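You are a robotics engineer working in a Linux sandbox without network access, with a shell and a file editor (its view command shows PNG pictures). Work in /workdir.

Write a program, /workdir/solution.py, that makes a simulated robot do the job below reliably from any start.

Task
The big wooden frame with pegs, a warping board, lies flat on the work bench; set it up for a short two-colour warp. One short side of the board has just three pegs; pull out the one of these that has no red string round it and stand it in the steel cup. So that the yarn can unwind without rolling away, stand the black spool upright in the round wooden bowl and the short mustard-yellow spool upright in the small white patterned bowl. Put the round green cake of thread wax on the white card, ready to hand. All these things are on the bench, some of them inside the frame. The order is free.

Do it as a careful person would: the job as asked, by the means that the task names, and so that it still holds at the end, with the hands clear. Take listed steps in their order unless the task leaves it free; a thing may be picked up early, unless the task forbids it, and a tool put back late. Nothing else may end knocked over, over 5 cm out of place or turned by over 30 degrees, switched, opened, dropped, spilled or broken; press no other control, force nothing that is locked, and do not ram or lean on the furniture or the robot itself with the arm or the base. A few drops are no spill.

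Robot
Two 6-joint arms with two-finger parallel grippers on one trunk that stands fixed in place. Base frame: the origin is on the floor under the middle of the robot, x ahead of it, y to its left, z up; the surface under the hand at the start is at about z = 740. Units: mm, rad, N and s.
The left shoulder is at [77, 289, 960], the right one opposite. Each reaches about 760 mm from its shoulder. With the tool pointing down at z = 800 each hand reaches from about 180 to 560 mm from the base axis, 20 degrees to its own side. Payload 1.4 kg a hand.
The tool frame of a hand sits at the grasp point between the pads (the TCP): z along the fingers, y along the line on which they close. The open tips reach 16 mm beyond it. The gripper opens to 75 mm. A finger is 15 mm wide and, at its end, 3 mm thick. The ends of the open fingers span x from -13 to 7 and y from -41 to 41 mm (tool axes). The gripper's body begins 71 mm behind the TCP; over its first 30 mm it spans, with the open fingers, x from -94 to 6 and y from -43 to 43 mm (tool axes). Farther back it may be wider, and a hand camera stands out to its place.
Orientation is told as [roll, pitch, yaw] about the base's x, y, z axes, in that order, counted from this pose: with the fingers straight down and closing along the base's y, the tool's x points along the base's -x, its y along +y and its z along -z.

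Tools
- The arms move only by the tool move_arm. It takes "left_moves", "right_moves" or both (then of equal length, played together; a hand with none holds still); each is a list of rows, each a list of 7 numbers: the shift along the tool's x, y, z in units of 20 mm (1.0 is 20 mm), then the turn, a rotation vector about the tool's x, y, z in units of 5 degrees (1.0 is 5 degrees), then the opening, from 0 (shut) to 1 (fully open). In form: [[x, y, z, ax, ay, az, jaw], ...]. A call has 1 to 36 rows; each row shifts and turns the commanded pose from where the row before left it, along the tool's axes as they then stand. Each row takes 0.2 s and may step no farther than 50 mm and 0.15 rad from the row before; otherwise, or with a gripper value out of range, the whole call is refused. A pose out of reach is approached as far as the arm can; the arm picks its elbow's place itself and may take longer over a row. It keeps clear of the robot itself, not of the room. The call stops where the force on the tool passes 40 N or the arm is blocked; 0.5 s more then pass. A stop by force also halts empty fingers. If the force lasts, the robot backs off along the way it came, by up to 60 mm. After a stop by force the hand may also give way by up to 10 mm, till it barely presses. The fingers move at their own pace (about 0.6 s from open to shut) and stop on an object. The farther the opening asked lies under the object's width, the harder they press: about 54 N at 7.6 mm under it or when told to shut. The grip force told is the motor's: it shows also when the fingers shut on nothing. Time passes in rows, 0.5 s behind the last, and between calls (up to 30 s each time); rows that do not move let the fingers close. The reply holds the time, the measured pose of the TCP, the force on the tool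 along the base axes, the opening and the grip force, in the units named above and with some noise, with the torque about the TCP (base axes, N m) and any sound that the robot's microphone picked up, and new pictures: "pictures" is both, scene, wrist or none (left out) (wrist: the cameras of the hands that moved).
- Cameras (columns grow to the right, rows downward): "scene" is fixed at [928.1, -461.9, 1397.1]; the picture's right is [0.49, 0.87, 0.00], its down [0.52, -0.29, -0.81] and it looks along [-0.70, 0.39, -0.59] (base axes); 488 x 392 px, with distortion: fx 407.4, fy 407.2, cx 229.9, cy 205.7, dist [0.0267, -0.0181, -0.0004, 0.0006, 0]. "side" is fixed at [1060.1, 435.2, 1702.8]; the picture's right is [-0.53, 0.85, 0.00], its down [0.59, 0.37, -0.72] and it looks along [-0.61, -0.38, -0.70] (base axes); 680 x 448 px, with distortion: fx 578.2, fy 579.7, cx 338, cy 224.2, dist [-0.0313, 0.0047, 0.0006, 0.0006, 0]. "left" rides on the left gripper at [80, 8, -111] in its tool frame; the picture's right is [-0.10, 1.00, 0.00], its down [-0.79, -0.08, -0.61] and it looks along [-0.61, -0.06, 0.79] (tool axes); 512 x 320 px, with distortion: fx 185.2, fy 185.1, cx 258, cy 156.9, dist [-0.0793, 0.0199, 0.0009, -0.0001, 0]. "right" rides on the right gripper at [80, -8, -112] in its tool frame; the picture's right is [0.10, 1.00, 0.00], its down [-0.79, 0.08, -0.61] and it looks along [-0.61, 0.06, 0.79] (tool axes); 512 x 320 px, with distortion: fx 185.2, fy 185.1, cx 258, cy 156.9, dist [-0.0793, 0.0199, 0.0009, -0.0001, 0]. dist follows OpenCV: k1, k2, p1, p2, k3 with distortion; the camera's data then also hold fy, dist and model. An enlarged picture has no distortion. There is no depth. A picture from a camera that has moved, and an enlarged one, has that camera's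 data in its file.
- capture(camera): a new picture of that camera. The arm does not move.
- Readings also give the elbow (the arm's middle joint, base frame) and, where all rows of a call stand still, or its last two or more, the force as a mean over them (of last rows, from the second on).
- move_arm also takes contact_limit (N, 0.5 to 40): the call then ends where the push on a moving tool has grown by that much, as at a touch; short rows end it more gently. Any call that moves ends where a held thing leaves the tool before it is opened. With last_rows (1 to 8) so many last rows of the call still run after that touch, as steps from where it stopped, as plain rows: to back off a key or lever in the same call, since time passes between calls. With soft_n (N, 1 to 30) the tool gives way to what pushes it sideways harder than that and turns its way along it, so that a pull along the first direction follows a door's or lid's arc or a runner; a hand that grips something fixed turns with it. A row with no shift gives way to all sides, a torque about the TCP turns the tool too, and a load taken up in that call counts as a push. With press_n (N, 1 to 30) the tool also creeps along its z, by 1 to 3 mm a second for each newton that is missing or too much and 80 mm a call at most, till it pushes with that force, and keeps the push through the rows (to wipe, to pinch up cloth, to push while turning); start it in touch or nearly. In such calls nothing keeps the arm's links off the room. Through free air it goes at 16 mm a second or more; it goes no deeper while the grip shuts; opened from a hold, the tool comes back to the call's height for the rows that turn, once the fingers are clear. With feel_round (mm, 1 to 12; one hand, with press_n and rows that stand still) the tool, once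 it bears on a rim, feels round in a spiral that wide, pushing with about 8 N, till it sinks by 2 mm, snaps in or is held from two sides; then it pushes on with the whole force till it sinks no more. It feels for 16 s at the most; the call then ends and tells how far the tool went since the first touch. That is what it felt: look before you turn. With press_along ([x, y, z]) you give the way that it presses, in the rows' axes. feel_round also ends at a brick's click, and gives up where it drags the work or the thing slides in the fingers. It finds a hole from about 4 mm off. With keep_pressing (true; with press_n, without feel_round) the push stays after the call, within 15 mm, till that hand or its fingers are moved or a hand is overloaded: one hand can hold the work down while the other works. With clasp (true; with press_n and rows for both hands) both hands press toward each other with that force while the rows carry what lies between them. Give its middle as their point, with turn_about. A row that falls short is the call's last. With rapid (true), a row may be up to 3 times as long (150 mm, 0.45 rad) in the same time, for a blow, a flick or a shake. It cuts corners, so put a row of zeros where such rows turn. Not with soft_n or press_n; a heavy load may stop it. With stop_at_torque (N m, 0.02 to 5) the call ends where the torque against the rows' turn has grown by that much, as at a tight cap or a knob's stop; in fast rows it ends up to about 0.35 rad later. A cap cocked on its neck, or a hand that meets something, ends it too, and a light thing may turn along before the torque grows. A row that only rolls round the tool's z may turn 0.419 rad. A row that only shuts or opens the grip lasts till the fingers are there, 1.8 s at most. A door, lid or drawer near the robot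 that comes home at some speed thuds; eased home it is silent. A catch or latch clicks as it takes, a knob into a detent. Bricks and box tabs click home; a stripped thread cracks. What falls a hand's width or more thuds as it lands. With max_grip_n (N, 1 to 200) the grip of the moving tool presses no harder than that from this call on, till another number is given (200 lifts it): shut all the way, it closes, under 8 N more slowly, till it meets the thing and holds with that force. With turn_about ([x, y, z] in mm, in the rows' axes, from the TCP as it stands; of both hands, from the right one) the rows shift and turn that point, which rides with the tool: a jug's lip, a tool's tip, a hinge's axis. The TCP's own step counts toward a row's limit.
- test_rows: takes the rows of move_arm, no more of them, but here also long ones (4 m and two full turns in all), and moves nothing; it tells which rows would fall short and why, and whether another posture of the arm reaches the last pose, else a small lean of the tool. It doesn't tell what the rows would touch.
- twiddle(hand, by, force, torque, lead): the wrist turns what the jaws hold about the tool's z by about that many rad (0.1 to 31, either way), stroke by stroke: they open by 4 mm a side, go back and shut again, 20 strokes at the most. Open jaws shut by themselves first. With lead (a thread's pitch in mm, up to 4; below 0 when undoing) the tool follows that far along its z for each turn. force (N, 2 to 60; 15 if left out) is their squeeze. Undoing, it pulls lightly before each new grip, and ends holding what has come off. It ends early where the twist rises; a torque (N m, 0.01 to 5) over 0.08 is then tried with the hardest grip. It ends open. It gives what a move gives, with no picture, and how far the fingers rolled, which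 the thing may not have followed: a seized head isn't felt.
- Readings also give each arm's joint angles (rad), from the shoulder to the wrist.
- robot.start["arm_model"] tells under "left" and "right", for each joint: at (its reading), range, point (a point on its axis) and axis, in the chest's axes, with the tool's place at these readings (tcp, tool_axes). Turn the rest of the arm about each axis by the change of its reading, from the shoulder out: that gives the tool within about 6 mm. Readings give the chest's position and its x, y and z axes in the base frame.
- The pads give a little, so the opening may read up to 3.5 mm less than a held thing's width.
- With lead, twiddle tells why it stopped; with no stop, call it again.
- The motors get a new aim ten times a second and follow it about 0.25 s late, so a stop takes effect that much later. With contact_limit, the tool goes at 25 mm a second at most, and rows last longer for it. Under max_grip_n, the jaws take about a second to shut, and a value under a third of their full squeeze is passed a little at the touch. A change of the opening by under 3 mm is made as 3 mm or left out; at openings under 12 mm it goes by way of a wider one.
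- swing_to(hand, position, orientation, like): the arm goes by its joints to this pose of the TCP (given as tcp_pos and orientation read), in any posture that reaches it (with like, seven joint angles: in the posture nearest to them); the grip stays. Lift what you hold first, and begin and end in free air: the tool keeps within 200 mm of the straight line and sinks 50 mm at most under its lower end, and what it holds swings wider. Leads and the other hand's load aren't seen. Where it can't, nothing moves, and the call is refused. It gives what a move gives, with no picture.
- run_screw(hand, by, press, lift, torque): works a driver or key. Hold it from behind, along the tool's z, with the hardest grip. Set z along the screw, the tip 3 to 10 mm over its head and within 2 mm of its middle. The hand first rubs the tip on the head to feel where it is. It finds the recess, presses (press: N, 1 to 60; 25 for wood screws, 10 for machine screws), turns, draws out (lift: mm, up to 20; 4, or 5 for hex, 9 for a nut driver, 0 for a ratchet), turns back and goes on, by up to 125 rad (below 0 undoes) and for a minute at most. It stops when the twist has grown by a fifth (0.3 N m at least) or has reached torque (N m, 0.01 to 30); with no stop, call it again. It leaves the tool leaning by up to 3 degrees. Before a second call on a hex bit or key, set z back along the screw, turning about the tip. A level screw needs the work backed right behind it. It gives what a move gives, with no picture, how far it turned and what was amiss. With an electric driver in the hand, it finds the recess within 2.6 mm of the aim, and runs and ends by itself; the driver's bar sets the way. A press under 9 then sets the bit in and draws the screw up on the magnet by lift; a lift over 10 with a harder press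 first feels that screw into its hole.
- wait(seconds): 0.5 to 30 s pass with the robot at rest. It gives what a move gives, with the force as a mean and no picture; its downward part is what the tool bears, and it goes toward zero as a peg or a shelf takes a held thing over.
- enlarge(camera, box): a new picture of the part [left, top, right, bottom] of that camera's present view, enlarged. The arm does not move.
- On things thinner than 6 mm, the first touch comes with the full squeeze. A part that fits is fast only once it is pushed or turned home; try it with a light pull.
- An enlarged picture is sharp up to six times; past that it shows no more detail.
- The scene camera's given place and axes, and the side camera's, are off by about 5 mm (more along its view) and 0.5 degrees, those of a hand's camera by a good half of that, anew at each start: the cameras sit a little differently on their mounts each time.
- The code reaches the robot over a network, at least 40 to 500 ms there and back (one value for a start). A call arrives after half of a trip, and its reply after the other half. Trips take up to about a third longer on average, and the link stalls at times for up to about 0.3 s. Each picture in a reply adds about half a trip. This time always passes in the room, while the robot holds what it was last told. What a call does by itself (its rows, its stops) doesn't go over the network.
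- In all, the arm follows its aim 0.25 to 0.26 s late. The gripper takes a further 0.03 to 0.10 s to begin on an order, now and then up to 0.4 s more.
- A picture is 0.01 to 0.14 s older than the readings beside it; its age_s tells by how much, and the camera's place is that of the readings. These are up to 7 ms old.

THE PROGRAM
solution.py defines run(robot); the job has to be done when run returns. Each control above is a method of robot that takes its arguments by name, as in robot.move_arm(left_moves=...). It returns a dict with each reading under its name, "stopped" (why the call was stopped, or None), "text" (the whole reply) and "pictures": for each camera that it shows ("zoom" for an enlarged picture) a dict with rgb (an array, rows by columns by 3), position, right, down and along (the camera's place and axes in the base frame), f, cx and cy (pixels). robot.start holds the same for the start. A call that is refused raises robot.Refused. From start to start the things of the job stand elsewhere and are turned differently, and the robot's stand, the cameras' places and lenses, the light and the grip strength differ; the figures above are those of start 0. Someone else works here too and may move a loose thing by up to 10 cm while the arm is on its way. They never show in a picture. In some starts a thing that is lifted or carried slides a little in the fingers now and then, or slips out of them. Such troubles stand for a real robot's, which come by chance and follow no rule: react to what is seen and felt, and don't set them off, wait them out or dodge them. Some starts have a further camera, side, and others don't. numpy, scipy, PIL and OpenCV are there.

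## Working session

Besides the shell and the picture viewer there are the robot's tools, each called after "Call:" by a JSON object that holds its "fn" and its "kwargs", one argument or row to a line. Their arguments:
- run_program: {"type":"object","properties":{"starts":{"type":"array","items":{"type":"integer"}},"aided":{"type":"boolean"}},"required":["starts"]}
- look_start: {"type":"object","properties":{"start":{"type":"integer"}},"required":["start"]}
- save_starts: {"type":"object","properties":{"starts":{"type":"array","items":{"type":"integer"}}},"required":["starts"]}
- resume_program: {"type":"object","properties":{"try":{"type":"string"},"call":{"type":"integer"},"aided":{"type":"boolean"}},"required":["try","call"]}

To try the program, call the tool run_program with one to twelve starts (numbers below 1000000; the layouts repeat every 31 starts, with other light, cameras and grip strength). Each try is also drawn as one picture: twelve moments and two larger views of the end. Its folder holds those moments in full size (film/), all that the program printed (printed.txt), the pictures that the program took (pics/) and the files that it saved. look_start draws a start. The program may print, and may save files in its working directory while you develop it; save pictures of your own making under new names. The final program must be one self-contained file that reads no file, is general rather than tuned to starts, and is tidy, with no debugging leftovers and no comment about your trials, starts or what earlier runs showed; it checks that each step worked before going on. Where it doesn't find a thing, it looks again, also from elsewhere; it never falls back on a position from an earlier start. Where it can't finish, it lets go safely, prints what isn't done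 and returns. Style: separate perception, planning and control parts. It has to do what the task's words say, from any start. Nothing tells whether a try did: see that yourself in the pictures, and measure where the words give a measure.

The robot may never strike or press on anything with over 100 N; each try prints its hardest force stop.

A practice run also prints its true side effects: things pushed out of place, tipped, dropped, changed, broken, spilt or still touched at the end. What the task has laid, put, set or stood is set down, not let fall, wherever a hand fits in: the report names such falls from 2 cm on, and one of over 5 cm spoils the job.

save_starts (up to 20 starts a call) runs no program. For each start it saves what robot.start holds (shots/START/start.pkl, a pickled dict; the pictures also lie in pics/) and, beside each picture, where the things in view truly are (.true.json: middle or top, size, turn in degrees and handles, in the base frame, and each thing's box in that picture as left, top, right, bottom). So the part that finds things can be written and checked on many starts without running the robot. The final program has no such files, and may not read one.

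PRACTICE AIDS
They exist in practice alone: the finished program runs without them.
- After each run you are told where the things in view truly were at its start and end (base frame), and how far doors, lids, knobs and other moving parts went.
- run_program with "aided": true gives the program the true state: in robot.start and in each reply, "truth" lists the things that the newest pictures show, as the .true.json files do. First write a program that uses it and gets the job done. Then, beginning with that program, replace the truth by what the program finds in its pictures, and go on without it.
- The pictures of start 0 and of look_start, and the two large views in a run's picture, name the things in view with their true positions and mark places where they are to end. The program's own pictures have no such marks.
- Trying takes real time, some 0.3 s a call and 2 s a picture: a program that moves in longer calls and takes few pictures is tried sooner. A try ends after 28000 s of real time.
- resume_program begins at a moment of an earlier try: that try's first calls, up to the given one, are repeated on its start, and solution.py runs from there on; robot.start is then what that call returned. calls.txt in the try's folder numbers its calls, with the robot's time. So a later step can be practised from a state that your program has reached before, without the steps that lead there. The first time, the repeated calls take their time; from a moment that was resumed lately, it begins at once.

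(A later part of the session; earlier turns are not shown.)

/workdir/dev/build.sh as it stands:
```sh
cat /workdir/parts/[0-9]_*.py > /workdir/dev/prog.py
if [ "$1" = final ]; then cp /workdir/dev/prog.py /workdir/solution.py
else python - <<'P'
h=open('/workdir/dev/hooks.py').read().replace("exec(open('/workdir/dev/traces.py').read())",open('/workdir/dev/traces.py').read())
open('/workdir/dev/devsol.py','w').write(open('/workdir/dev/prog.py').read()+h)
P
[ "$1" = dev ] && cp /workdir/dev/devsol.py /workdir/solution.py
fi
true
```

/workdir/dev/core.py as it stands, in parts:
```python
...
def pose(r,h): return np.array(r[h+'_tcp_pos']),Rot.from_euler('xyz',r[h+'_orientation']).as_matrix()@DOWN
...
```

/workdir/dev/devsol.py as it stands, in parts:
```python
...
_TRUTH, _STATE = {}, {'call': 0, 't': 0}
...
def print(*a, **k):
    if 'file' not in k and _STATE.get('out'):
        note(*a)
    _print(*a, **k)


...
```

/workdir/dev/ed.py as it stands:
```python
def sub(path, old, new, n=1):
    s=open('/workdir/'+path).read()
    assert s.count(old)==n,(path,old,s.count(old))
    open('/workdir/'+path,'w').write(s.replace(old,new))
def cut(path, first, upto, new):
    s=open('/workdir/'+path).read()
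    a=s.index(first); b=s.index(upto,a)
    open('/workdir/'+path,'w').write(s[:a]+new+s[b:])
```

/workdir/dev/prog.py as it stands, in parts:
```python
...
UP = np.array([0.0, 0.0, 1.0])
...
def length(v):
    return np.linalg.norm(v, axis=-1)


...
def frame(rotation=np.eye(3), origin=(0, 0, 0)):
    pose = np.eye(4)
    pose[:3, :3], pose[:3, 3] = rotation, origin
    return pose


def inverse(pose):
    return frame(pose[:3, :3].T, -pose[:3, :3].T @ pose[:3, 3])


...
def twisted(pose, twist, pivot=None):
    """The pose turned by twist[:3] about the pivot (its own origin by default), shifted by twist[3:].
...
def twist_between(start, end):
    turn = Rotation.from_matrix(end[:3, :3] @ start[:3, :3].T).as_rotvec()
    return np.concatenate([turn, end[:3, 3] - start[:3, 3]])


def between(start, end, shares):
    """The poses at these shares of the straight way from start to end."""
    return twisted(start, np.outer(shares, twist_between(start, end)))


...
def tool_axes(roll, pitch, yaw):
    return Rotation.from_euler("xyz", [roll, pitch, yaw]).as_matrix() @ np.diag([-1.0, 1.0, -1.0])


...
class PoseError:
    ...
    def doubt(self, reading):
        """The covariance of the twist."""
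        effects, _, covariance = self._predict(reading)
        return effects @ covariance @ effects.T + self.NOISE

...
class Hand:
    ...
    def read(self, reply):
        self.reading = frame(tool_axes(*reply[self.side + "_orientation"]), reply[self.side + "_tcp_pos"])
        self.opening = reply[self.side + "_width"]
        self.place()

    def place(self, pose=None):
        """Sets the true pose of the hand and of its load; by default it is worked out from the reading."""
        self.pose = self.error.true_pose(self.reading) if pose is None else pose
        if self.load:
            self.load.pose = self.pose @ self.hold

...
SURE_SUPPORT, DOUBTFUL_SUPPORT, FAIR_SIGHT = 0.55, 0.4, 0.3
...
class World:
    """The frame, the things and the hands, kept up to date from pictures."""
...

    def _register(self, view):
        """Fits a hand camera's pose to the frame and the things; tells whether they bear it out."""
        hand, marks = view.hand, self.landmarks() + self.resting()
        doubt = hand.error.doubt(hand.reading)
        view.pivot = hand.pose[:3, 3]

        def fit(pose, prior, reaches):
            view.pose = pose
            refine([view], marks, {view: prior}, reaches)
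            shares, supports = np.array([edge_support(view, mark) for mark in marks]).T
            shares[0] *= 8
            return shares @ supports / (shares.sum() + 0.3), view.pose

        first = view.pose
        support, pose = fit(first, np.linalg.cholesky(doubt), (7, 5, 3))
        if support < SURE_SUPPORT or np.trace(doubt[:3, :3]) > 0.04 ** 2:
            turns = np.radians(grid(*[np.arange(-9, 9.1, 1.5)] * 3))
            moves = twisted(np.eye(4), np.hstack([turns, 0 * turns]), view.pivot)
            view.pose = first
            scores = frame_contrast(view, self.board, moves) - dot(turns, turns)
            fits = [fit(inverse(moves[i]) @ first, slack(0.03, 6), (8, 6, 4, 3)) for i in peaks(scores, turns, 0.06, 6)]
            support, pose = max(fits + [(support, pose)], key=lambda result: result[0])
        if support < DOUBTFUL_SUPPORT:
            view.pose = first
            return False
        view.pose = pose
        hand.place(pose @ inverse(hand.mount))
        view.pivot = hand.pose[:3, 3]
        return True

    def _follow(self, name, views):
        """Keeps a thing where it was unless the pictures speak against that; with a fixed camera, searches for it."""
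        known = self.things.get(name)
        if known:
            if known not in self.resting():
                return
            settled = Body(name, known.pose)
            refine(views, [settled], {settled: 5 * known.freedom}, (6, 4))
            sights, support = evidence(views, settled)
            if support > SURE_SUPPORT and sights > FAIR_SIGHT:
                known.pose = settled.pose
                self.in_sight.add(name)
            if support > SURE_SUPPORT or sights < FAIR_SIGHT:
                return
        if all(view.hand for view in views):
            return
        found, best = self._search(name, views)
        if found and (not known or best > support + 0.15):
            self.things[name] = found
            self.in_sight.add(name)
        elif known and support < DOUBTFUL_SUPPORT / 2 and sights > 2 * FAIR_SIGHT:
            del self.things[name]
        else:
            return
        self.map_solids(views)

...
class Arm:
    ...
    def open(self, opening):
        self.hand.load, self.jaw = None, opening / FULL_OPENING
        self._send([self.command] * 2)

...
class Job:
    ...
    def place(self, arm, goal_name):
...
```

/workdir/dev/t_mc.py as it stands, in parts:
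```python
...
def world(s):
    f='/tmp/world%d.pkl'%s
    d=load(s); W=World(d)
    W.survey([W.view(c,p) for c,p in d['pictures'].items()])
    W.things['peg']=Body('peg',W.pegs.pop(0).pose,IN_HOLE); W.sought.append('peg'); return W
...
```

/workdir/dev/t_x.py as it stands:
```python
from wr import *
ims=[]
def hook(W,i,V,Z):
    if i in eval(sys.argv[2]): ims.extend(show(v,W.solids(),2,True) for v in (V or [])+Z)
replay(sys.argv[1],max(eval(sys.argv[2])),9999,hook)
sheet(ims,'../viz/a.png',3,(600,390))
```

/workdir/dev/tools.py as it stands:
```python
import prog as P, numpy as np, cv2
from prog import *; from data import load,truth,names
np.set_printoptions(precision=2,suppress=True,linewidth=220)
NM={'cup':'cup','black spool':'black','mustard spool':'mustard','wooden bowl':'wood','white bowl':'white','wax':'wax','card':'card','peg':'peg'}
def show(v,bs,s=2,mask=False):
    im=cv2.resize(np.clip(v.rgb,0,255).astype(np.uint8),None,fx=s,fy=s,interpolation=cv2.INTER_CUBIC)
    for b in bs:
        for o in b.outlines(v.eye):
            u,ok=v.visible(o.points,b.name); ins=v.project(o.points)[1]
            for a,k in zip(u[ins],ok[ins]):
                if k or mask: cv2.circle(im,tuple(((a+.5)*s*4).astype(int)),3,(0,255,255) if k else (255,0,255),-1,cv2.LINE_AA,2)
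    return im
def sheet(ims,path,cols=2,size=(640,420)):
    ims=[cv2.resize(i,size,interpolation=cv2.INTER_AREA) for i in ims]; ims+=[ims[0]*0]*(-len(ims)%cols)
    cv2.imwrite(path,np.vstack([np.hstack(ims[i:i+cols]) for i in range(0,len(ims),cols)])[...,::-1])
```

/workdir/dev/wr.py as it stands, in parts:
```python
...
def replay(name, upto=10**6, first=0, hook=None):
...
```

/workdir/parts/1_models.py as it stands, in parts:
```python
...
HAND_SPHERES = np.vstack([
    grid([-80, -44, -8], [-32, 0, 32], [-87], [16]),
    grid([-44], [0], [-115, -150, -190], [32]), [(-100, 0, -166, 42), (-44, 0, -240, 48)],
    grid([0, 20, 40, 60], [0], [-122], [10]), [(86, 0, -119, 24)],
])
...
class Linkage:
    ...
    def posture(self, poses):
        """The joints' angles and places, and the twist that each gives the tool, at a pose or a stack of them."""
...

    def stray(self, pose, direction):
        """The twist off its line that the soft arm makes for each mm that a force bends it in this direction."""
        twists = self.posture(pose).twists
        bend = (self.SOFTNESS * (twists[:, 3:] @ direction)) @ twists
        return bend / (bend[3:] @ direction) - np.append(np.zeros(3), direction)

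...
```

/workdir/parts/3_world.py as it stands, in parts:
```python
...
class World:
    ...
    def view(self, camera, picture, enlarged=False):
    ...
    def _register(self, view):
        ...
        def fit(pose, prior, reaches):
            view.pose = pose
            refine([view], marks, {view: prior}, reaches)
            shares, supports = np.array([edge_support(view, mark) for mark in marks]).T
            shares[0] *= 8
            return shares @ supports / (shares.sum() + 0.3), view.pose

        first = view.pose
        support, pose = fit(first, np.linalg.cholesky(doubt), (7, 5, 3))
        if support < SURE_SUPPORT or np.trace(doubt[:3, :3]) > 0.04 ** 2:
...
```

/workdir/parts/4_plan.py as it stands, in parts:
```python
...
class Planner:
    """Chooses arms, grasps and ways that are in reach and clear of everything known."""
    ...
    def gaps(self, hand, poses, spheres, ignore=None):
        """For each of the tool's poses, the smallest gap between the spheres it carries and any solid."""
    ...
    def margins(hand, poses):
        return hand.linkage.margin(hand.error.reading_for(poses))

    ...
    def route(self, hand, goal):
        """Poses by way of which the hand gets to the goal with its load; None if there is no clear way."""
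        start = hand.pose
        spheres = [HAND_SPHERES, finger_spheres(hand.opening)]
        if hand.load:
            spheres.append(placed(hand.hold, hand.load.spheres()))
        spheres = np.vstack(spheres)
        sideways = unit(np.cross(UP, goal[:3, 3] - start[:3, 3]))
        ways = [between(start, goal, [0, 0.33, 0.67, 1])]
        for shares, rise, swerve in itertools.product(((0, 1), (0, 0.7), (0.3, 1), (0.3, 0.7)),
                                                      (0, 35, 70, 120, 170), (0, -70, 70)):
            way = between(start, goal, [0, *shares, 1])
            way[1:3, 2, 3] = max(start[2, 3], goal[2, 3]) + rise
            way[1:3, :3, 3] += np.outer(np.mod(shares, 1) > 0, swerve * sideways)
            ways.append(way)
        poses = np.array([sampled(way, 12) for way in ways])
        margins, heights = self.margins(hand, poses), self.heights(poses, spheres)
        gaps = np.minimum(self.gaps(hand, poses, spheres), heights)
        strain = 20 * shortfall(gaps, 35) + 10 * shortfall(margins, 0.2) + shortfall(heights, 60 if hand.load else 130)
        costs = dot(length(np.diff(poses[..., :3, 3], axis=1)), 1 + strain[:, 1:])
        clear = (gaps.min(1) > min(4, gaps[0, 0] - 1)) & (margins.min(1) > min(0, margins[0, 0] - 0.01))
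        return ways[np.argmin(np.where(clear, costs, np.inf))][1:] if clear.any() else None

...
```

```bash
cd /workdir/dev; export OMP_NUM_THREADS=1; python - <<'P'
from ed import *
sub('parts/1_models.py','''    def stray(self, pose, direction):''','''    def between(self, start, end, shares):
        """The poses at these shares of the way from start to end on which all joints turn evenly."""
        first, poses = self.posture(start), start
        turns = self.posture(end).angles - first.angles
        for turn, twist, point in zip(turns[::-1], first.twists[::-1], first.points[::-1]):
            poses = twisted(poses, np.outer(shares, np.append(turn * twist[:3], 0 * UP)), point)
        return poses

    def stray(self, pose, direction):''')
p='parts/4_plan.py'
sub(p,'''        """Poses by way of which the hand gets to the goal with its load; None if there is no clear way."""
        start = hand.pose
''','''        """Poses by way of which the hand gets to the goal with its load; None if there is no clear way."""
        way = self._best_way(hand, goal, between)
        return self._best_way(hand, goal, hand.linkage.between) if way is None else way

    def _best_way(self, hand, goal, path):
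        """The best of the clear ways that rise and swerve from this path."""
        start = hand.pose
''')
sub(p,"ways = [between(start, goal, [0, 0.33, 0.67, 1])]","ways = [path(start, goal, [0, 0.33, 0.67, 1])]")
sub(p,"way = between(start, goal, [0, *shares, 1])","way = path(start, goal, [0, *shares, 1])")
P
sh build.sh; cat > t_r2.py <<'P'
from t_mc import *
W=world(24); PL=Planner(W); h=W.hands['left']; rng=np.random.default_rng(0); C=collections.Counter(); err=0
def rp():
    while 1:
        p=frame(tool_axes(rng.normal()*.05,-rng.uniform(-.3,1),rng.uniform(-3,3)),(rng.uniform(250,600),rng.uniform(100,450),rng.uniform(880,980)))
        if PL.margins(h,p)>0.06 and PL.gaps(h,p,HAND_SPHERES)>10: return p
for _ in range(60):
    a,b=rp(),rp(); h.place(a)
    err=max(err,np.abs(h.linkage.between(a,b,[0,1])[1]-b).max())
    C[PL._best_way(h,b,between) is not None, PL.route(h,b) is not None]+=1
print(C,err)
P
python t_r2.py; python t_x.py 020_start20 "[211,217,219]"
```

```text
Counter({(True, True): 58, (False, True): 2}) 5.684341886080801e-13
```

View /workdir/viz/a.png

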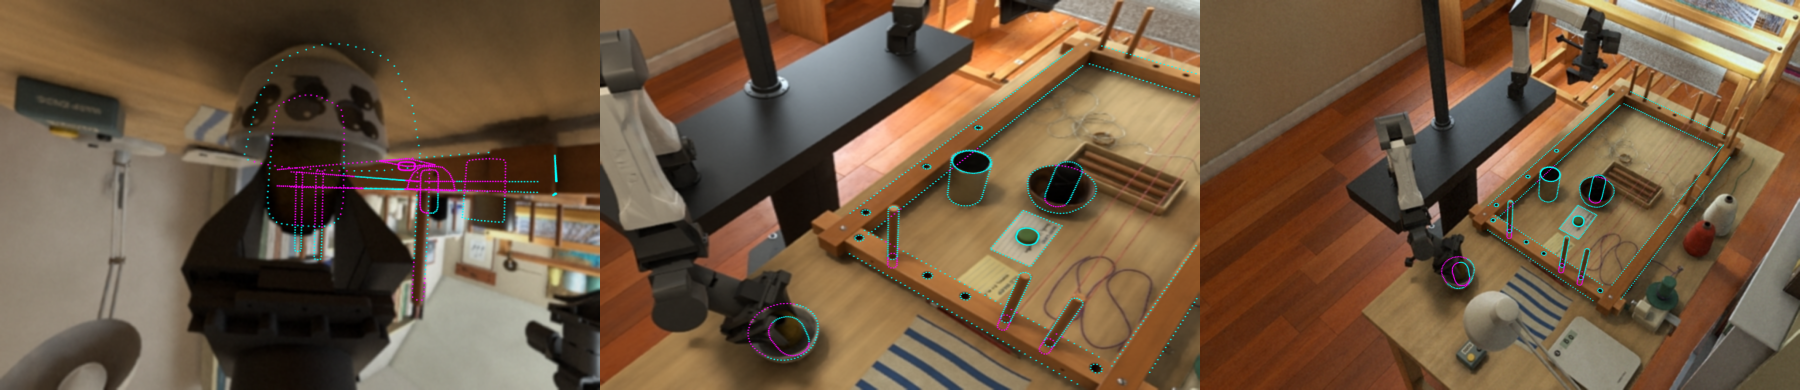

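```bash
cd /workdir/dev; export OMP_NUM_THREADS=1; cat > t_reg.py <<'P'
import wr; from wr import *
import inspect
src=open('prog.py').read(); a=src.index('    def _register'); b=src.index('    def _follow')
src=src[a:b].replace("        if support < SURE_SUPPORT or np","        s0,p0=support,pose\n        if support < SURE_SUPPORT or np").replace("        if support < DOUBTFUL_SUPPORT:","        LOG(s0,support,twist_between(first@inverse(hand.mount),p0@inverse(hand.mount)),twist_between(first@inverse(hand.mount),pose@inverse(hand.mount)),doubt)\n        if support < DOUBTFUL_SUPPORT:")
N=[0]
def LOG(s0,s,t0,t,doubt):
    N[0]+=1; m=lambda t:np.sqrt(t@np.linalg.solve(doubt,t))
    if np.trace(doubt[:3,:3])<0.04**2 and (s0<SURE_SUPPORT or m(t)>6): print(' ',D._STATE['call'],'s %.2f -> %.2f'%(s0,s),'shift %.1f -> %.1f'%(length(t0[3:]),length(t[3:])),'mah %.1f -> %.1f'%(m(t0),m(t)),'sd %.1f'%np.trace(doubt[3:,3:])**.5)
D.LOG=LOG
import textwrap; exec(textwrap.dedent(src),D.__dict__); World._register=D._register
for r in sys.argv[1:]:
    print(r); N[0]=0; replay(r,10**6,10**6); print('  n',N[0])
P
(python t_reg.py 020_start20 020_start27 020_start30 014_start10 014_start11 014_start12 014_start13 > /tmp/a.txt 2>&1 &  python t_reg.py 020_start24 020_start25 015_start18 015_start19 015_start21 015_start22 015_start23 > /tmp/b.txt 2>&1; wait); cat /tmp/a.txt /tmp/b.txt | tr '\n' ' ' | sed 's/ \(0[12][0-9]_\)/\n\1/g' | cut -c1-900
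```

```text
020_start20   18 s 0.46 -> 0.46 shift 1.5 -> 1.4 mah 0.9 -> 1.2 sd 3.5   22 s 0.44 -> 0.45 shift 0.4 -> 1.6 mah 0.9 -> 2.9 sd 2.5   28 s 0.47 -> 0.50 shift 0.9 -> 2.6 mah 1.4 -> 3.5 sd 2.3   205 s 0.51 -> 0.52 shift 2.1 -> 3.4 mah 1.4 -> 2.0 sd 3.4   213 s 0.52 -> 0.52 shift 1.1 -> 1.5 mah 1.0 -> 1.2 sd 2.3   219 s 0.33 -> 0.53 shift 0.5 -> 16.4 mah 1.5 -> 22.2 sd 2.1   227 s 0.33 -> 0.46 shift 1.1 -> 7.6 mah 5.7 -> 12.0 sd 2.2   n 63
020_start27   16 s 0.48 -> 0.51 shift 0.7 -> 12.0 mah 1.1 -> 16.6 sd 3.8   20 s 0.47 -> 0.47 shift 2.5 -> 3.6 mah 4.4 -> 5.2 sd 3.3   26 s 0.38 -> 0.46 shift 0.7 -> 7.3 mah 1.8 -> 28.2 sd 2.2   n 50
020_start30   10 s 0.18 -> 0.72 shift 5.8 -> 22.2 mah 1.1 -> 3.2 sd 13.2   54 s 0.42 -> 0.55 shift 0.8 -> 10.3 mah 0.5 -> 20.2 sd 3.0   56 s 0.37 -> 0.50 shift 3.1 -> 1.3 mah 2.5 -> 11.2 sd 2.5   68 s 0.35 -> 0.49 shift 2.0 -> 6.8 mah 1.1 -> 17.0 sd 3.4   80 s 0.38 -> 0.46 shift 1.3 -> 6.7 mah 2.0 -> 7.8 sd 3.3   247 s 0.48 -> 0.53 shift 2.3 -> 5.1 mah 3.7 -> 5.3 sd 3.2   258 s 0.34 -> 0.54 shift 1.9 -> 3.4 mah 1.7 -> 16.1 sd 2.1   270 s 0.24 -> 0.46 shift 1.4 -> 3.0 mah 1.4 -> 11.3 sd 2.3   n 59
014_start10   n 32
014_start11   n 32
014_start12   107 s 0.53 -> 0.53 shift 0.4 -> 0.9 mah 0.3 -> 0.6 sd 3.1   n 37
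014_start13   193 s 0.55 -> 0.55 shift 0.3 -> 0.9 mah 0.3 -> 1.1 sd 3.1   20 s 0.39 -> 0.56 shift 14.8 -> 18.2 mah 2.2 -> 2.2 sd 14.8   112 s 0.50 -> 0.53 shift 0.4 -> 3.5 mah 0.7 -> 5.1 sd 2.2   n 35
020_start24   17 s 0.45 -> 0.51 shift 4.0 -> 4.2 mah 1.4 -> 9.3 sd 4.6   19 s 0.50 -> 0.52 shift 1.4 -> 2.0 mah 0.9 -> 5.0 sd 3.3   24 s 0.42 -> 0.50 shift 1.2 -> 4.9 mah 0.7 -> 3.9 sd 2.6   n 88
020_start25   17 s 0.45 -> 0.46 shift 2.6 -> 4.3 mah 2.5 -> 8.9 sd 3.6   19 s 0.50 -> 0.50 shift 2.0 -> 3.6 mah 1.5 -> 2.4 sd 2.8   24 s 0.42 -> 0.54 shift 0.7 -> 1.3 mah 2.1 -> 10.4 sd 2.2   201 s 0.54 -> 0.57 shift 3.1 -> 3.8 mah 1.9 -> 2.2 sd 3.3   214 s 0.45 -> 0.50 shift 1.0 -> 10.2 mah 0.8 -> 20.7 sd 2.2   226 s 0.47 -> 0.51 shift 2.1 -> 6.2 mah 2.5 -> 10.7 sd 2.1   n 90
015_start18   n 36
015_start19   n 36
015_start21   n 36
015_start22   n 36
015_start23   n 36 
```

```bash
cd /workdir/dev; export OMP_NUM_THREADS=1; python - <<'P'
from ed import *
w='parts/3_world.py'
sub(w,'''            shares[0] *= 8
            return shares @ supports / (shares.sum() + 0.3), view.pose
''','''            shares[0] *= 8
            jump = twist_between(hand.pose, view.pose @ inverse(hand.mount))
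            surprise = np.clip(np.sqrt(jump @ np.linalg.solve(doubt, jump)) - 2, 0, 8)
            return shares @ supports / (shares.sum() + 0.3) - 0.035 * surprise, view.pose
''')
P
sh build.sh; (python t_reg.py 020_start20 020_start27 020_start30  > /tmp/a.txt 2>&1 &  python t_reg.py 020_start24 020_start25 014_start13  > /tmp/b.txt 2>&1; wait); cat /tmp/a.txt /tmp/b.txt | grep -E "start|mah .* -> ([4-9]\.|[0-9][0-9])" | tr '\n' ' ' | sed 's/ \(0[12][0-9]_\)/\n\1/g' | cut -c1-600; sh build.sh dev
```

```text
020_start20
020_start27
020_start30   258 s 0.34 -> 0.37 shift 1.2 -> 8.5 mah 1.2 -> 24.8 sd 2.1
020_start24
020_start25
014_start13 
```

Call:
{"fn": "run_program", "kwargs": {
  "starts": [24,25,26,27,28,29,30,300],
  "aided": true
}}

```text
start 24: the program ran to its end; ended at 317 s after 224 calls; force stops 0; side effects: none; picture: runs/021_start24/film.png
truly, at the start (base frame, mm): idle peg middle [480.0, -144.0, 863.0], turned -90.0 degrees; steel cup top [460.0, 100.0, 744.0], turned -90.0 degrees; yarn spool middle [470.0, 260.0, 797.0], turned -90.0 degrees; wooden bowl top [600.0, 190.0, 747.0], turned -90.0 degrees; yarn spool middle [340.0, -341.0, 779.0], turned -101.0 degrees; patterned bowl top [500.0, -294.0, 744.0], turned 82.0 degrees; wax cake middle [520.0, 0.0, 748.0], turned -90.0 degrees; warp card middle [610.0, 70.0, 740.0], turned -86.0 degrees; steel cup middle [460.0, 100.0, 798.0], turned -90.0 degrees; wooden bowl middle [600.0, 190.0, 770.0], turned -90.0 degrees; patterned bowl middle [500.0, -294.0, 768.0], turned 82.0 degrees; warping board middle [615.0, 295.0, 776.0], turned -90.0 degrees
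truly, at the end (base frame, mm): idle peg middle [446.0, 89.0, 831.0], turned -59.0 degrees; steel cup top [460.0, 100.0, 744.0], turned -90.0 degrees; yarn spool middle [602.0, 187.0, 803.0], turned -98.0 degrees; wooden bowl top [600.0, 190.0, 747.0], turned -90.0 degrees; yarn spool middle [499.0, -293.0, 782.0], turned -93.0 degrees; patterned bowl top [500.0, -294.0, 744.0], turned 82.0 degrees; wax cake middle [612.0, 67.0, 749.0], turned -62.0 degrees; warp card middle [610.0, 69.0, 740.0], turned -86.0 degrees; patterned bowl middle [500.0, -294.0, 768.0], turned 82.0 degrees; start ring middle [578.0, 437.0, 743.0], turned -90.0 degrees; steel cup middle [460.0, 100.0, 798.0], turned -90.0 degrees; idle peg middle [412.0, 743.0, 840.0], turned -90.0 degrees; warping board middle [614.0, 295.0, 776.0], turned -90.0 degrees; shuttle drawer middle [487.0, 457.0, 626.0], slid to 0.0 (shut 0.0, open 300.0); idle peg middle [481.0, 743.0, 841.0], turned -90.0 degrees; wooden bowl middle [600.0, 190.0, 770.0], turned -90.0 degrees
truly, parts that move: tool drawer slides from 0 (shut) to 300 (open) mm: 0 at the start, 0 to 0 on the way, 0 at the end; shuttle drawer slides from 0 (shut) to 300 (open) mm: 0 at the start, 0 to 0 on the way, 0 at the end; zero key slides from 0 (shut) to 4 (open) mm: -0 at the start, -0 to -0 on the way, -0 at the end; count key slides from 0 (shut) to 4 (open) mm: -0 at the start, -0 to -0 on the way, -0 at the end
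Setback: the wax is not where it was.
Setback: the card calls for a new grasp.
undone [] cpu 64 calls 224 wax [ 2. -2.] t0 bla [ 2. -3.] t0 mus [-1.  1.] t0 peg [-14. -11.] t14

start 25: the program ran to its end; ended at 238 s after 173 calls; force stops 0; side effects: none; picture: runs/021_start25/film.png
truly, at the start (base frame, mm): idle peg middle [480.0, -94.0, 863.0], turned -90.0 degrees; steel cup top [460.0, 150.0, 744.0], turned -90.0 degrees; yarn spool middle [470.0, 310.0, 797.0], turned -90.0 degrees; wooden bowl top [600.0, 240.0, 747.0], turned -90.0 degrees; yarn spool middle [354.0, -230.0, 779.0], turned 68.0 degrees; patterned bowl top [495.0, -287.0, 744.0], turned -40.0 degrees; wax cake middle [520.0, 50.0, 748.0], turned -90.0 degrees; warp card middle [610.0, 120.0, 740.0], turned -86.0 degrees; steel cup middle [460.0, 150.0, 798.0], turned -90.0 degrees; patterned bowl middle [495.0, -287.0, 768.0], turned -40.0 degrees; wooden bowl middle [600.0, 240.0, 770.0], turned -90.0 degrees; end peg middle [687.0, -95.0, 866.0], turned -90.0 degrees; warping board middle [615.0, 345.0, 776.0], turned -90.0 degrees; old warp slip middle [615.0, -25.0, 740.0], its own corners [[583.0, 41.0, 740.0], [572.0, -85.0, 740.0], [647.0, -92.0, 740.0], [658.0, 35.0, 740.0]], 100% lying open; tool drawer middle [486.0, -168.0, 626.0], slid to 0.0 (shut 0.0, open 300.0); pencil middle [650.0, -115.0, 744.0], turned -2.0 degrees
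truly, at the end (base frame, mm): idle peg middle [466.0, 147.0, 832.0], turned -67.0 degrees; steel cup top [460.0, 150.0, 744.0], turned -90.0 degrees; yarn spool middle [602.0, 237.0, 803.0], turned -98.0 degrees; wooden bowl top [600.0, 240.0, 747.0], turned -90.0 degrees; yarn spool middle [496.0, -287.0, 782.0], turned 54.0 degrees; patterned bowl top [495.0, -287.0, 744.0], turned -40.0 degrees; wax cake middle [613.0, 121.0, 749.0], turned -44.0 degrees; warp card middle [609.0, 120.0, 740.0], turned -86.0 degrees; patterned bowl middle [495.0, -287.0, 768.0], turned -40.0 degrees; steel cup middle [460.0, 150.0, 798.0], turned -90.0 degrees; start ring middle [578.0, 487.0, 743.0], turned -90.0 degrees; warping board middle [614.0, 345.0, 776.0], turned -90.0 degrees; wooden bowl middle [600.0, 240.0, 770.0], turned -90.0 degrees; shuttle drawer middle [487.0, 507.0, 626.0], slid to 0.0 (shut 0.0, open 300.0); idle peg middle [412.0, 793.0, 840.0], turned -90.0 degrees
truly, parts that move: tool drawer slides from 0 (shut) to 300 (open) mm: 0 at the start, 0 to 0 on the way, 0 at the end; shuttle drawer slides from 0 (shut) to 300 (open) mm: 0 at the start, 0 to 0 on the way, 0 at the end; zero key slides from 0 (shut) to 4 (open) mm: -0 at the start, -0 to -0 on the way, -0 at the end; count key slides from 0 (shut) to 4 (open) mm: -0 at the start, -0 to -0 on the way, -0 at the end
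undone [] cpu 43 calls 173 wax [4. 1.] t0 bla [ 2. -3.] t0 mus [1. 0.] t0 peg [ 6. -3.] t0

start 26: the program ran to its end; ended at 222 s after 174 calls; force stops 0; side effects: none; picture: runs/021_start26/film.png
truly, at the start (base frame, mm): idle peg middle [430.0, -144.0, 863.0], turned -90.0 degrees; steel cup top [410.0, 100.0, 744.0], turned -90.0 degrees; yarn spool middle [420.0, 260.0, 797.0], turned -90.0 degrees; wooden bowl top [550.0, 190.0, 747.0], turned -90.0 degrees; yarn spool middle [360.0, -354.0, 779.0], turned -130.0 degrees; patterned bowl top [450.0, -250.0, 744.0], turned -90.0 degrees; wax cake middle [470.0, 0.0, 748.0], turned -90.0 degrees; warp card middle [560.0, 70.0, 740.0], turned -86.0 degrees; steel cup middle [410.0, 100.0, 798.0], turned -90.0 degrees; wooden bowl middle [550.0, 190.0, 770.0], turned -90.0 degrees; patterned bowl middle [450.0, -250.0, 768.0], turned -90.0 degrees; warping board middle [565.0, 295.0, 776.0], turned -90.0 degrees; old warp slip middle [565.0, -75.0, 740.0], its own corners [[533.0, -9.0, 740.0], [522.0, -135.0, 740.0], [597.0, -142.0, 740.0], [608.0, -15.0, 740.0]], 100% lying open; zero key middle [612.0, -501.0, 775.0], slid to -0.0 (shut 0.0, open 4.0); end counter middle [600.0, -520.0, 757.0], turned -90.0 degrees; count key middle [612.0, -535.0, 775.0], slid to -0.0 (shut 0.0, open 4.0)
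truly, at the end (base frame, mm): idle peg middle [396.0, 88.0, 831.0], turned -76.0 degrees; steel cup top [410.0, 100.0, 744.0], turned -90.0 degrees; yarn spool middle [551.0, 188.0, 803.0], turned -96.0 degrees; wooden bowl top [550.0, 190.0, 747.0], turned -90.0 degrees; yarn spool middle [450.0, -249.0, 782.0], turned -117.0 degrees; wax cake middle [562.0, 69.0, 749.0], turned -112.0 degrees; warp card middle [560.0, 70.0, 740.0], turned -86.0 degrees; patterned bowl middle [450.0, -250.0, 768.0], turned -90.0 degrees; start ring middle [528.0, 437.0, 743.0], turned -90.0 degrees; steel cup middle [410.0, 100.0, 798.0], turned -90.0 degrees; warping board middle [564.0, 295.0, 776.0], turned -90.0 degrees; wooden bowl middle [550.0, 190.0, 770.0], turned -90.0 degrees; zero key middle [612.0, -501.0, 775.0], slid to -0.0 (shut 0.0, open 4.0); end counter middle [600.0, -520.0, 757.0], turned -90.0 degrees; count key middle [612.0, -535.0, 775.0], slid to -0.0 (shut 0.0, open 4.0); spare peg middle [615.0, 353.0, 753.0], turned -90.0 degrees
truly, parts that move: zero key slides from 0 (shut) to 4 (open) mm: -0 at the start, -0 to -0 on the way, -0 at the end; count key slides from 0 (shut) to 4 (open) mm: -0 at the start, -0 to -0 on the way, -0 at the end; tool drawer slides from 0 (shut) to 300 (open) mm: 0 at the start, 0 to 0 on the way, 0 at the end
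undone [] cpu 46 calls 174 wax [ 2. -1.] t0 bla [ 1. -2.] t0 mus [0. 1.] t0 peg [-14. -12.] t13

start 27: the program ran to its end; ended at 275 s after 173 calls; force stops 0; side effects: none; picture: runs/021_start27/film.png
truly, at the start (base frame, mm): idle peg middle [430.0, -144.0, 863.0], turned -90.0 degrees; steel cup top [410.0, 100.0, 744.0], turned -90.0 degrees; yarn spool middle [420.0, 260.0, 797.0], turned -90.0 degrees; wooden bowl top [550.0, 190.0, 747.0], turned -90.0 degrees; yarn spool middle [334.0, -346.0, 779.0], turned 85.0 degrees; patterned bowl top [438.0, -285.0, 744.0], turned 176.0 degrees; wax cake middle [470.0, 0.0, 748.0], turned -90.0 degrees; warp card middle [560.0, 70.0, 740.0], turned -86.0 degrees; steel cup middle [410.0, 100.0, 798.0], turned -90.0 degrees; patterned bowl middle [438.0, -285.0, 768.0], turned 176.0 degrees; wooden bowl middle [550.0, 190.0, 770.0], turned -90.0 degrees; zero key middle [612.0, -501.0, 775.0], slid to -0.0 (shut 0.0, open 4.0); old warp slip middle [565.0, -75.0, 740.0], its own corners [[533.0, -9.0, 740.0], [522.0, -135.0, 740.0], [597.0, -142.0, 740.0], [608.0, -15.0, 740.0]], 100% lying open; end counter middle [600.0, -520.0, 757.0], turned -90.0 degrees; count key middle [612.0, -535.0, 775.0], slid to -0.0 (shut 0.0, open 4.0); warping board middle [565.0, 295.0, 776.0], turned -90.0 degrees
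truly, at the end (base frame, mm): idle peg middle [414.0, 98.0, 832.0], turned -66.0 degrees; steel cup top [410.0, 100.0, 744.0], turned -90.0 degrees; yarn spool middle [554.0, 185.0, 803.0], turned -96.0 degrees; wooden bowl top [550.0, 190.0, 747.0], turned -90.0 degrees; yarn spool middle [438.0, -283.0, 782.0], turned 92.0 degrees; patterned bowl top [438.0, -285.0, 744.0], turned 176.0 degrees; wax cake middle [561.0, 67.0, 749.0], turned -39.0 degrees; warp card middle [560.0, 70.0, 740.0], turned -86.0 degrees; patterned bowl middle [438.0, -285.0, 768.0], turned 176.0 degrees; start ring middle [528.0, 437.0, 743.0], turned -90.0 degrees; idle peg middle [362.0, 743.0, 840.0], turned -90.0 degrees; steel cup middle [410.0, 100.0, 798.0], turned -90.0 degrees; warping board middle [564.0, 295.0, 776.0], turned -90.0 degrees; idle peg middle [431.0, 743.0, 841.0], turned -90.0 degrees; zero key middle [612.0, -501.0, 775.0], slid to -0.0 (shut 0.0, open 4.0); end counter middle [600.0, -520.0, 757.0], turned -90.0 degrees
truly, parts that move: zero key slides from 0 (shut) to 4 (open) mm: -0 at the start, -0 to -0 on the way, -0 at the end; count key slides from 0 (shut) to 4 (open) mm: -0 at the start, -0 to -0 on the way, -0 at the end; tool drawer slides from 0 (shut) to 300 (open) mm: 0 at the start, 0 to 0 on the way, 0 at the end
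undone [] cpu 43 calls 173 wax [ 1. -3.] t0 bla [ 4. -5.] t0 mus [0. 2.] t0 peg [ 4. -2.] t0

start 28: the program ran to its end; ended at 222 s after 174 calls; force stops 0; side effects: none; picture: runs/021_start28/film.png
truly, at the start (base frame, mm): idle peg middle [430.0, -144.0, 863.0], turned -90.0 degrees; steel cup top [410.0, 100.0, 744.0], turned -90.0 degrees; yarn spool middle [420.0, 260.0, 797.0], turned -90.0 degrees; wooden bowl top [550.0, 190.0, 747.0], turned -90.0 degrees; yarn spool middle [301.0, -353.0, 779.0], turned 98.0 degrees; patterned bowl top [431.0, -277.0, 744.0], turned 71.0 degrees; wax cake middle [470.0, 0.0, 748.0], turned -90.0 degrees; warp card middle [560.0, 70.0, 740.0], turned -86.0 degrees; steel cup middle [410.0, 100.0, 798.0], turned -90.0 degrees; wooden bowl middle [550.0, 190.0, 770.0], turned -90.0 degrees; patterned bowl middle [431.0, -277.0, 768.0], turned 71.0 degrees; warping board middle [565.0, 295.0, 776.0], turned -90.0 degrees; old warp slip middle [565.0, -75.0, 740.0], its own corners [[533.0, -9.0, 740.0], [522.0, -135.0, 740.0], [597.0, -142.0, 740.0], [608.0, -15.0, 740.0]], 100% lying open; zero key middle [612.0, -501.0, 775.0], slid to -0.0 (shut 0.0, open 4.0); end counter middle [600.0, -520.0, 757.0], turned -90.0 degrees; count key middle [612.0, -535.0, 775.0], slid to -0.0 (shut 0.0, open 4.0)
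truly, at the end (base frame, mm): idle peg middle [410.0, 102.0, 832.0], turned -60.0 degrees; steel cup top [410.0, 100.0, 744.0], turned -90.0 degrees; yarn spool middle [550.0, 187.0, 803.0], turned -98.0 degrees; wooden bowl top [550.0, 190.0, 747.0], turned -90.0 degrees; yarn spool middle [433.0, -279.0, 782.0], turned 112.0 degrees; patterned bowl top [431.0, -277.0, 744.0], turned 71.0 degrees; wax cake middle [561.0, 69.0, 749.0], turned -112.0 degrees; warp card middle [560.0, 70.0, 740.0], turned -86.0 degrees; patterned bowl middle [431.0, -277.0, 768.0], turned 71.0 degrees; start ring middle [528.0, 437.0, 743.0], turned -90.0 degrees; idle peg middle [362.0, 743.0, 840.0], turned -90.0 degrees; warping board middle [564.0, 295.0, 776.0], turned -90.0 degrees; steel cup middle [410.0, 100.0, 798.0], turned -90.0 degrees; idle peg middle [431.0, 743.0, 841.0], turned -90.0 degrees; wooden bowl middle [550.0, 190.0, 770.0], turned -90.0 degrees; zero key middle [612.0, -501.0, 775.0], slid to -0.0 (shut 0.0, open 4.0)
truly, parts that move: zero key slides from 0 (shut) to 4 (open) mm: -0 at the start, -0 to -0 on the way, -0 at the end; count key slides from 0 (shut) to 4 (open) mm: -0 at the start, -0 to -0 on the way, -0 at the end; tool drawer slides from 0 (shut) to 300 (open) mm: 0 at the start, 0 to 0 on the way, 0 at the end
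undone [] cpu 46 calls 174 wax [ 1. -1.] t0 bla [ 0. -3.] t0 mus [ 2. -2.] t0 peg [0. 2.] t0

start 29: the program ran to its end; ended at 387 s after 229 calls; force stops 0; side effects: none; picture: runs/021_start29/film.png
truly, at the start (base frame, mm): idle peg middle [430.0, -144.0, 863.0], turned -90.0 degrees; steel cup top [410.0, 100.0, 744.0], turned -90.0 degrees; yarn spool middle [420.0, 260.0, 797.0], turned -90.0 degrees; wooden bowl top [550.0, 190.0, 747.0], turned -90.0 degrees; yarn spool middle [351.0, -258.0, 779.0], turned -164.0 degrees; patterned bowl top [370.0, -351.0, 744.0], turned 89.0 degrees; wax cake middle [470.0, 0.0, 748.0], turned -90.0 degrees; warp card middle [560.0, 70.0, 740.0], turned -86.0 degrees; steel cup middle [410.0, 100.0, 798.0], turned -90.0 degrees; patterned bowl middle [370.0, -351.0, 768.0], turned 89.0 degrees; wooden bowl middle [550.0, 190.0, 770.0], turned -90.0 degrees; warping board middle [565.0, 295.0, 776.0], turned -90.0 degrees; zero key middle [612.0, -501.0, 775.0], slid to -0.0 (shut 0.0, open 4.0); end counter middle [600.0, -520.0, 757.0], turned -90.0 degrees; old warp slip middle [565.0, -75.0, 740.0], its own corners [[533.0, -9.0, 740.0], [522.0, -135.0, 740.0], [597.0, -142.0, 740.0], [608.0, -15.0, 740.0]], 100% lying open; count key middle [612.0, -535.0, 775.0], slid to -0.0 (shut 0.0, open 4.0)
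truly, at the end (base frame, mm): idle peg middle [412.0, 99.0, 832.0], turned -66.0 degrees; steel cup top [410.0, 100.0, 744.0], turned -90.0 degrees; yarn spool middle [553.0, 185.0, 803.0], turned -98.0 degrees; wooden bowl top [550.0, 190.0, 747.0], turned -90.0 degrees; yarn spool middle [369.0, -351.0, 782.0], turned -126.0 degrees; patterned bowl top [370.0, -351.0, 744.0], turned 89.0 degrees; wax cake middle [561.0, 68.0, 749.0], turned -59.0 degrees; warp card middle [562.0, 72.0, 740.0], turned -86.0 degrees; patterned bowl middle [370.0, -351.0, 768.0], turned 89.0 degrees; start ring middle [528.0, 437.0, 743.0], turned -90.0 degrees; idle peg middle [362.0, 743.0, 840.0], turned -90.0 degrees; warping board middle [564.0, 295.0, 776.0], turned -90.0 degrees; steel cup middle [410.0, 100.0, 798.0], turned -90.0 degrees; idle peg middle [431.0, 743.0, 841.0], turned -90.0 degrees; wooden bowl middle [550.0, 190.0, 770.0], turned -90.0 degrees; spare peg middle [615.0, 353.0, 753.0], turned -90.0 degrees
truly, parts that move: zero key slides from 0 (shut) to 4 (open) mm: -0 at the start, -0 to -0 on the way, -0 at the end; count key slides from 0 (shut) to 4 (open) mm: -0 at the start, -0 to -0 on the way, -0 at the end; tool drawer slides from 0 (shut) to 300 (open) mm: 0 at the start, 0 to 0 on the way, 0 at the end
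Setback: the wax is not where it was.
Setback: the card calls for a new grasp.
undone [] cpu 61 calls 229 wax [-1. -4.] t0 bla [ 3. -5.] t0 mus [-1.  0.] t0 peg [ 2. -1.] t0

start 30: the program ran to its end; ended at 288 s after 221 calls; force stops 0; side effects: none; picture: runs/021_start30/film.png
truly, at the start (base frame, mm): idle peg middle [430.0, -94.0, 863.0], turned -90.0 degrees; steel cup top [410.0, 150.0, 744.0], turned -90.0 degrees; yarn spool middle [420.0, 310.0, 797.0], turned -90.0 degrees; wooden bowl top [550.0, 240.0, 747.0], turned -90.0 degrees; yarn spool middle [332.0, -251.0, 779.0], turned -117.0 degrees; patterned bowl top [445.0, -202.0, 744.0], turned -91.0 degrees; wax cake middle [470.0, 50.0, 748.0], turned -90.0 degrees; warp card middle [560.0, 120.0, 740.0], turned -86.0 degrees; steel cup middle [410.0, 150.0, 798.0], turned -90.0 degrees; wooden bowl middle [550.0, 240.0, 770.0], turned -90.0 degrees; patterned bowl middle [445.0, -202.0, 768.0], turned -91.0 degrees; warping board middle [565.0, 345.0, 776.0], turned -90.0 degrees; zero key middle [612.0, -451.0, 775.0], slid to -0.0 (shut 0.0, open 4.0); end counter middle [600.0, -470.0, 757.0], turned -90.0 degrees; count key middle [612.0, -485.0, 775.0], slid to -0.0 (shut 0.0, open 4.0); old warp slip middle [565.0, -25.0, 740.0], its own corners [[533.0, 41.0, 740.0], [522.0, -85.0, 740.0], [597.0, -92.0, 740.0], [608.0, 35.0, 740.0]], 100% lying open
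truly, at the end (base frame, mm): idle peg middle [412.0, 148.0, 832.0], turned -67.0 degrees; steel cup top [410.0, 150.0, 744.0], turned -90.0 degrees; yarn spool middle [554.0, 237.0, 803.0], turned -98.0 degrees; wooden bowl top [550.0, 240.0, 747.0], turned -90.0 degrees; yarn spool middle [445.0, -200.0, 782.0], turned 176.0 degrees; patterned bowl top [445.0, -202.0, 744.0], turned -91.0 degrees; wax cake middle [562.0, 118.0, 749.0], turned -112.0 degrees; warp card middle [560.0, 120.0, 740.0], turned -86.0 degrees; steel cup middle [410.0, 150.0, 798.0], turned -90.0 degrees; patterned bowl middle [445.0, -202.0, 768.0], turned -91.0 degrees; start ring middle [528.0, 487.0, 743.0], turned -90.0 degrees; warping board middle [565.0, 345.0, 776.0], turned -90.0 degrees; wooden bowl middle [550.0, 240.0, 770.0], turned -90.0 degrees; zero key middle [612.0, -451.0, 775.0], slid to -0.0 (shut 0.0, open 4.0); end counter middle [600.0, -470.0, 757.0], turned -90.0 degrees; count key middle [612.0, -485.0, 775.0], slid to -0.0 (shut 0.0, open 4.0)
truly, parts that move: zero key slides from 0 (shut) to 4 (open) mm: -0 at the start, -0 to -0 on the way, -0 at the end; count key slides from 0 (shut) to 4 (open) mm: -0 at the start, -0 to -0 on the way, -0 at the end; tool drawer slides from 0 (shut) to 300 (open) mm: 0 at the start, 0 to 0 on the way, 0 at the end; shuttle drawer slides from 0 (shut) to 300 (open) mm: 0 at the start, 0 to 0 on the way, 0 at the end
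undone [] cpu 54 calls 221 wax [ 2. -2.] t0 bla [ 4. -3.] t0 mus [0. 2.] t0 peg [ 2. -2.] t0

start 300: the program ran to its end; ended at 307 s after 177 calls; force stops 0; side effects: none; picture: runs/021_start300/film.png
truly, at the start (base frame, mm): idle peg middle [430.0, -144.0, 863.0], turned -90.0 degrees; steel cup top [410.0, 100.0, 744.0], turned -90.0 degrees; yarn spool middle [420.0, 260.0, 797.0], turned -90.0 degrees; wooden bowl top [550.0, 190.0, 747.0], turned -90.0 degrees; yarn spool middle [279.0, -238.0, 779.0], turned 162.0 degrees; patterned bowl top [410.0, -314.0, 744.0], turned -39.0 degrees; wax cake middle [470.0, 0.0, 748.0], turned -90.0 degrees; warp card middle [560.0, 70.0, 740.0], turned -86.0 degrees; steel cup middle [410.0, 100.0, 798.0], turned -90.0 degrees; patterned bowl middle [410.0, -314.0, 768.0], turned -39.0 degrees; wooden bowl middle [550.0, 190.0, 770.0], turned -90.0 degrees; warping board middle [565.0, 295.0, 776.0], turned -90.0 degrees; zero key middle [612.0, -501.0, 775.0], slid to -0.0 (shut 0.0, open 4.0); end counter middle [600.0, -520.0, 757.0], turned -90.0 degrees; count key middle [612.0, -535.0, 775.0], slid to -0.0 (shut 0.0, open 4.0); spare peg middle [615.0, 293.0, 753.0], turned -90.0 degrees
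truly, at the end (base frame, mm): idle peg middle [412.0, 99.0, 832.0], turned -66.0 degrees; steel cup top [410.0, 100.0, 744.0], turned -90.0 degrees; yarn spool middle [552.0, 187.0, 803.0], turned -97.0 degrees; wooden bowl top [550.0, 190.0, 747.0], turned -90.0 degrees; yarn spool middle [409.0, -312.0, 782.0], turned 150.0 degrees; patterned bowl top [410.0, -314.0, 744.0], turned -39.0 degrees; wax cake middle [564.0, 66.0, 749.0], turned -112.0 degrees; warp card middle [560.0, 70.0, 740.0], turned -86.0 degrees; patterned bowl middle [410.0, -314.0, 768.0], turned -39.0 degrees; start ring middle [528.0, 437.0, 743.0], turned -90.0 degrees; idle peg middle [362.0, 743.0, 840.0], turned -90.0 degrees; warping board middle [564.0, 295.0, 776.0], turned -90.0 degrees; steel cup middle [410.0, 100.0, 798.0], turned -90.0 degrees; idle peg middle [431.0, 743.0, 841.0], turned -90.0 degrees; wooden bowl middle [550.0, 190.0, 770.0], turned -90.0 degrees; spare peg middle [615.0, 353.0, 753.0], turned -90.0 degrees
truly, parts that move: zero key slides from 0 (shut) to 4 (open) mm: -0 at the start, -0 to -0 on the way, -0 at the end; count key slides from 0 (shut) to 4 (open) mm: -0 at the start, -0 to -0 on the way, -0 at the end; tool drawer slides from 0 (shut) to 300 (open) mm: 0 at the start, 0 to 0 on the way, 0 at the end
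undone [] cpu 45 calls 177 wax [ 4. -4.] t0 bla [ 2. -3.] t0 mus [-1.  2.] t0 peg [ 2. -1.] t0
```

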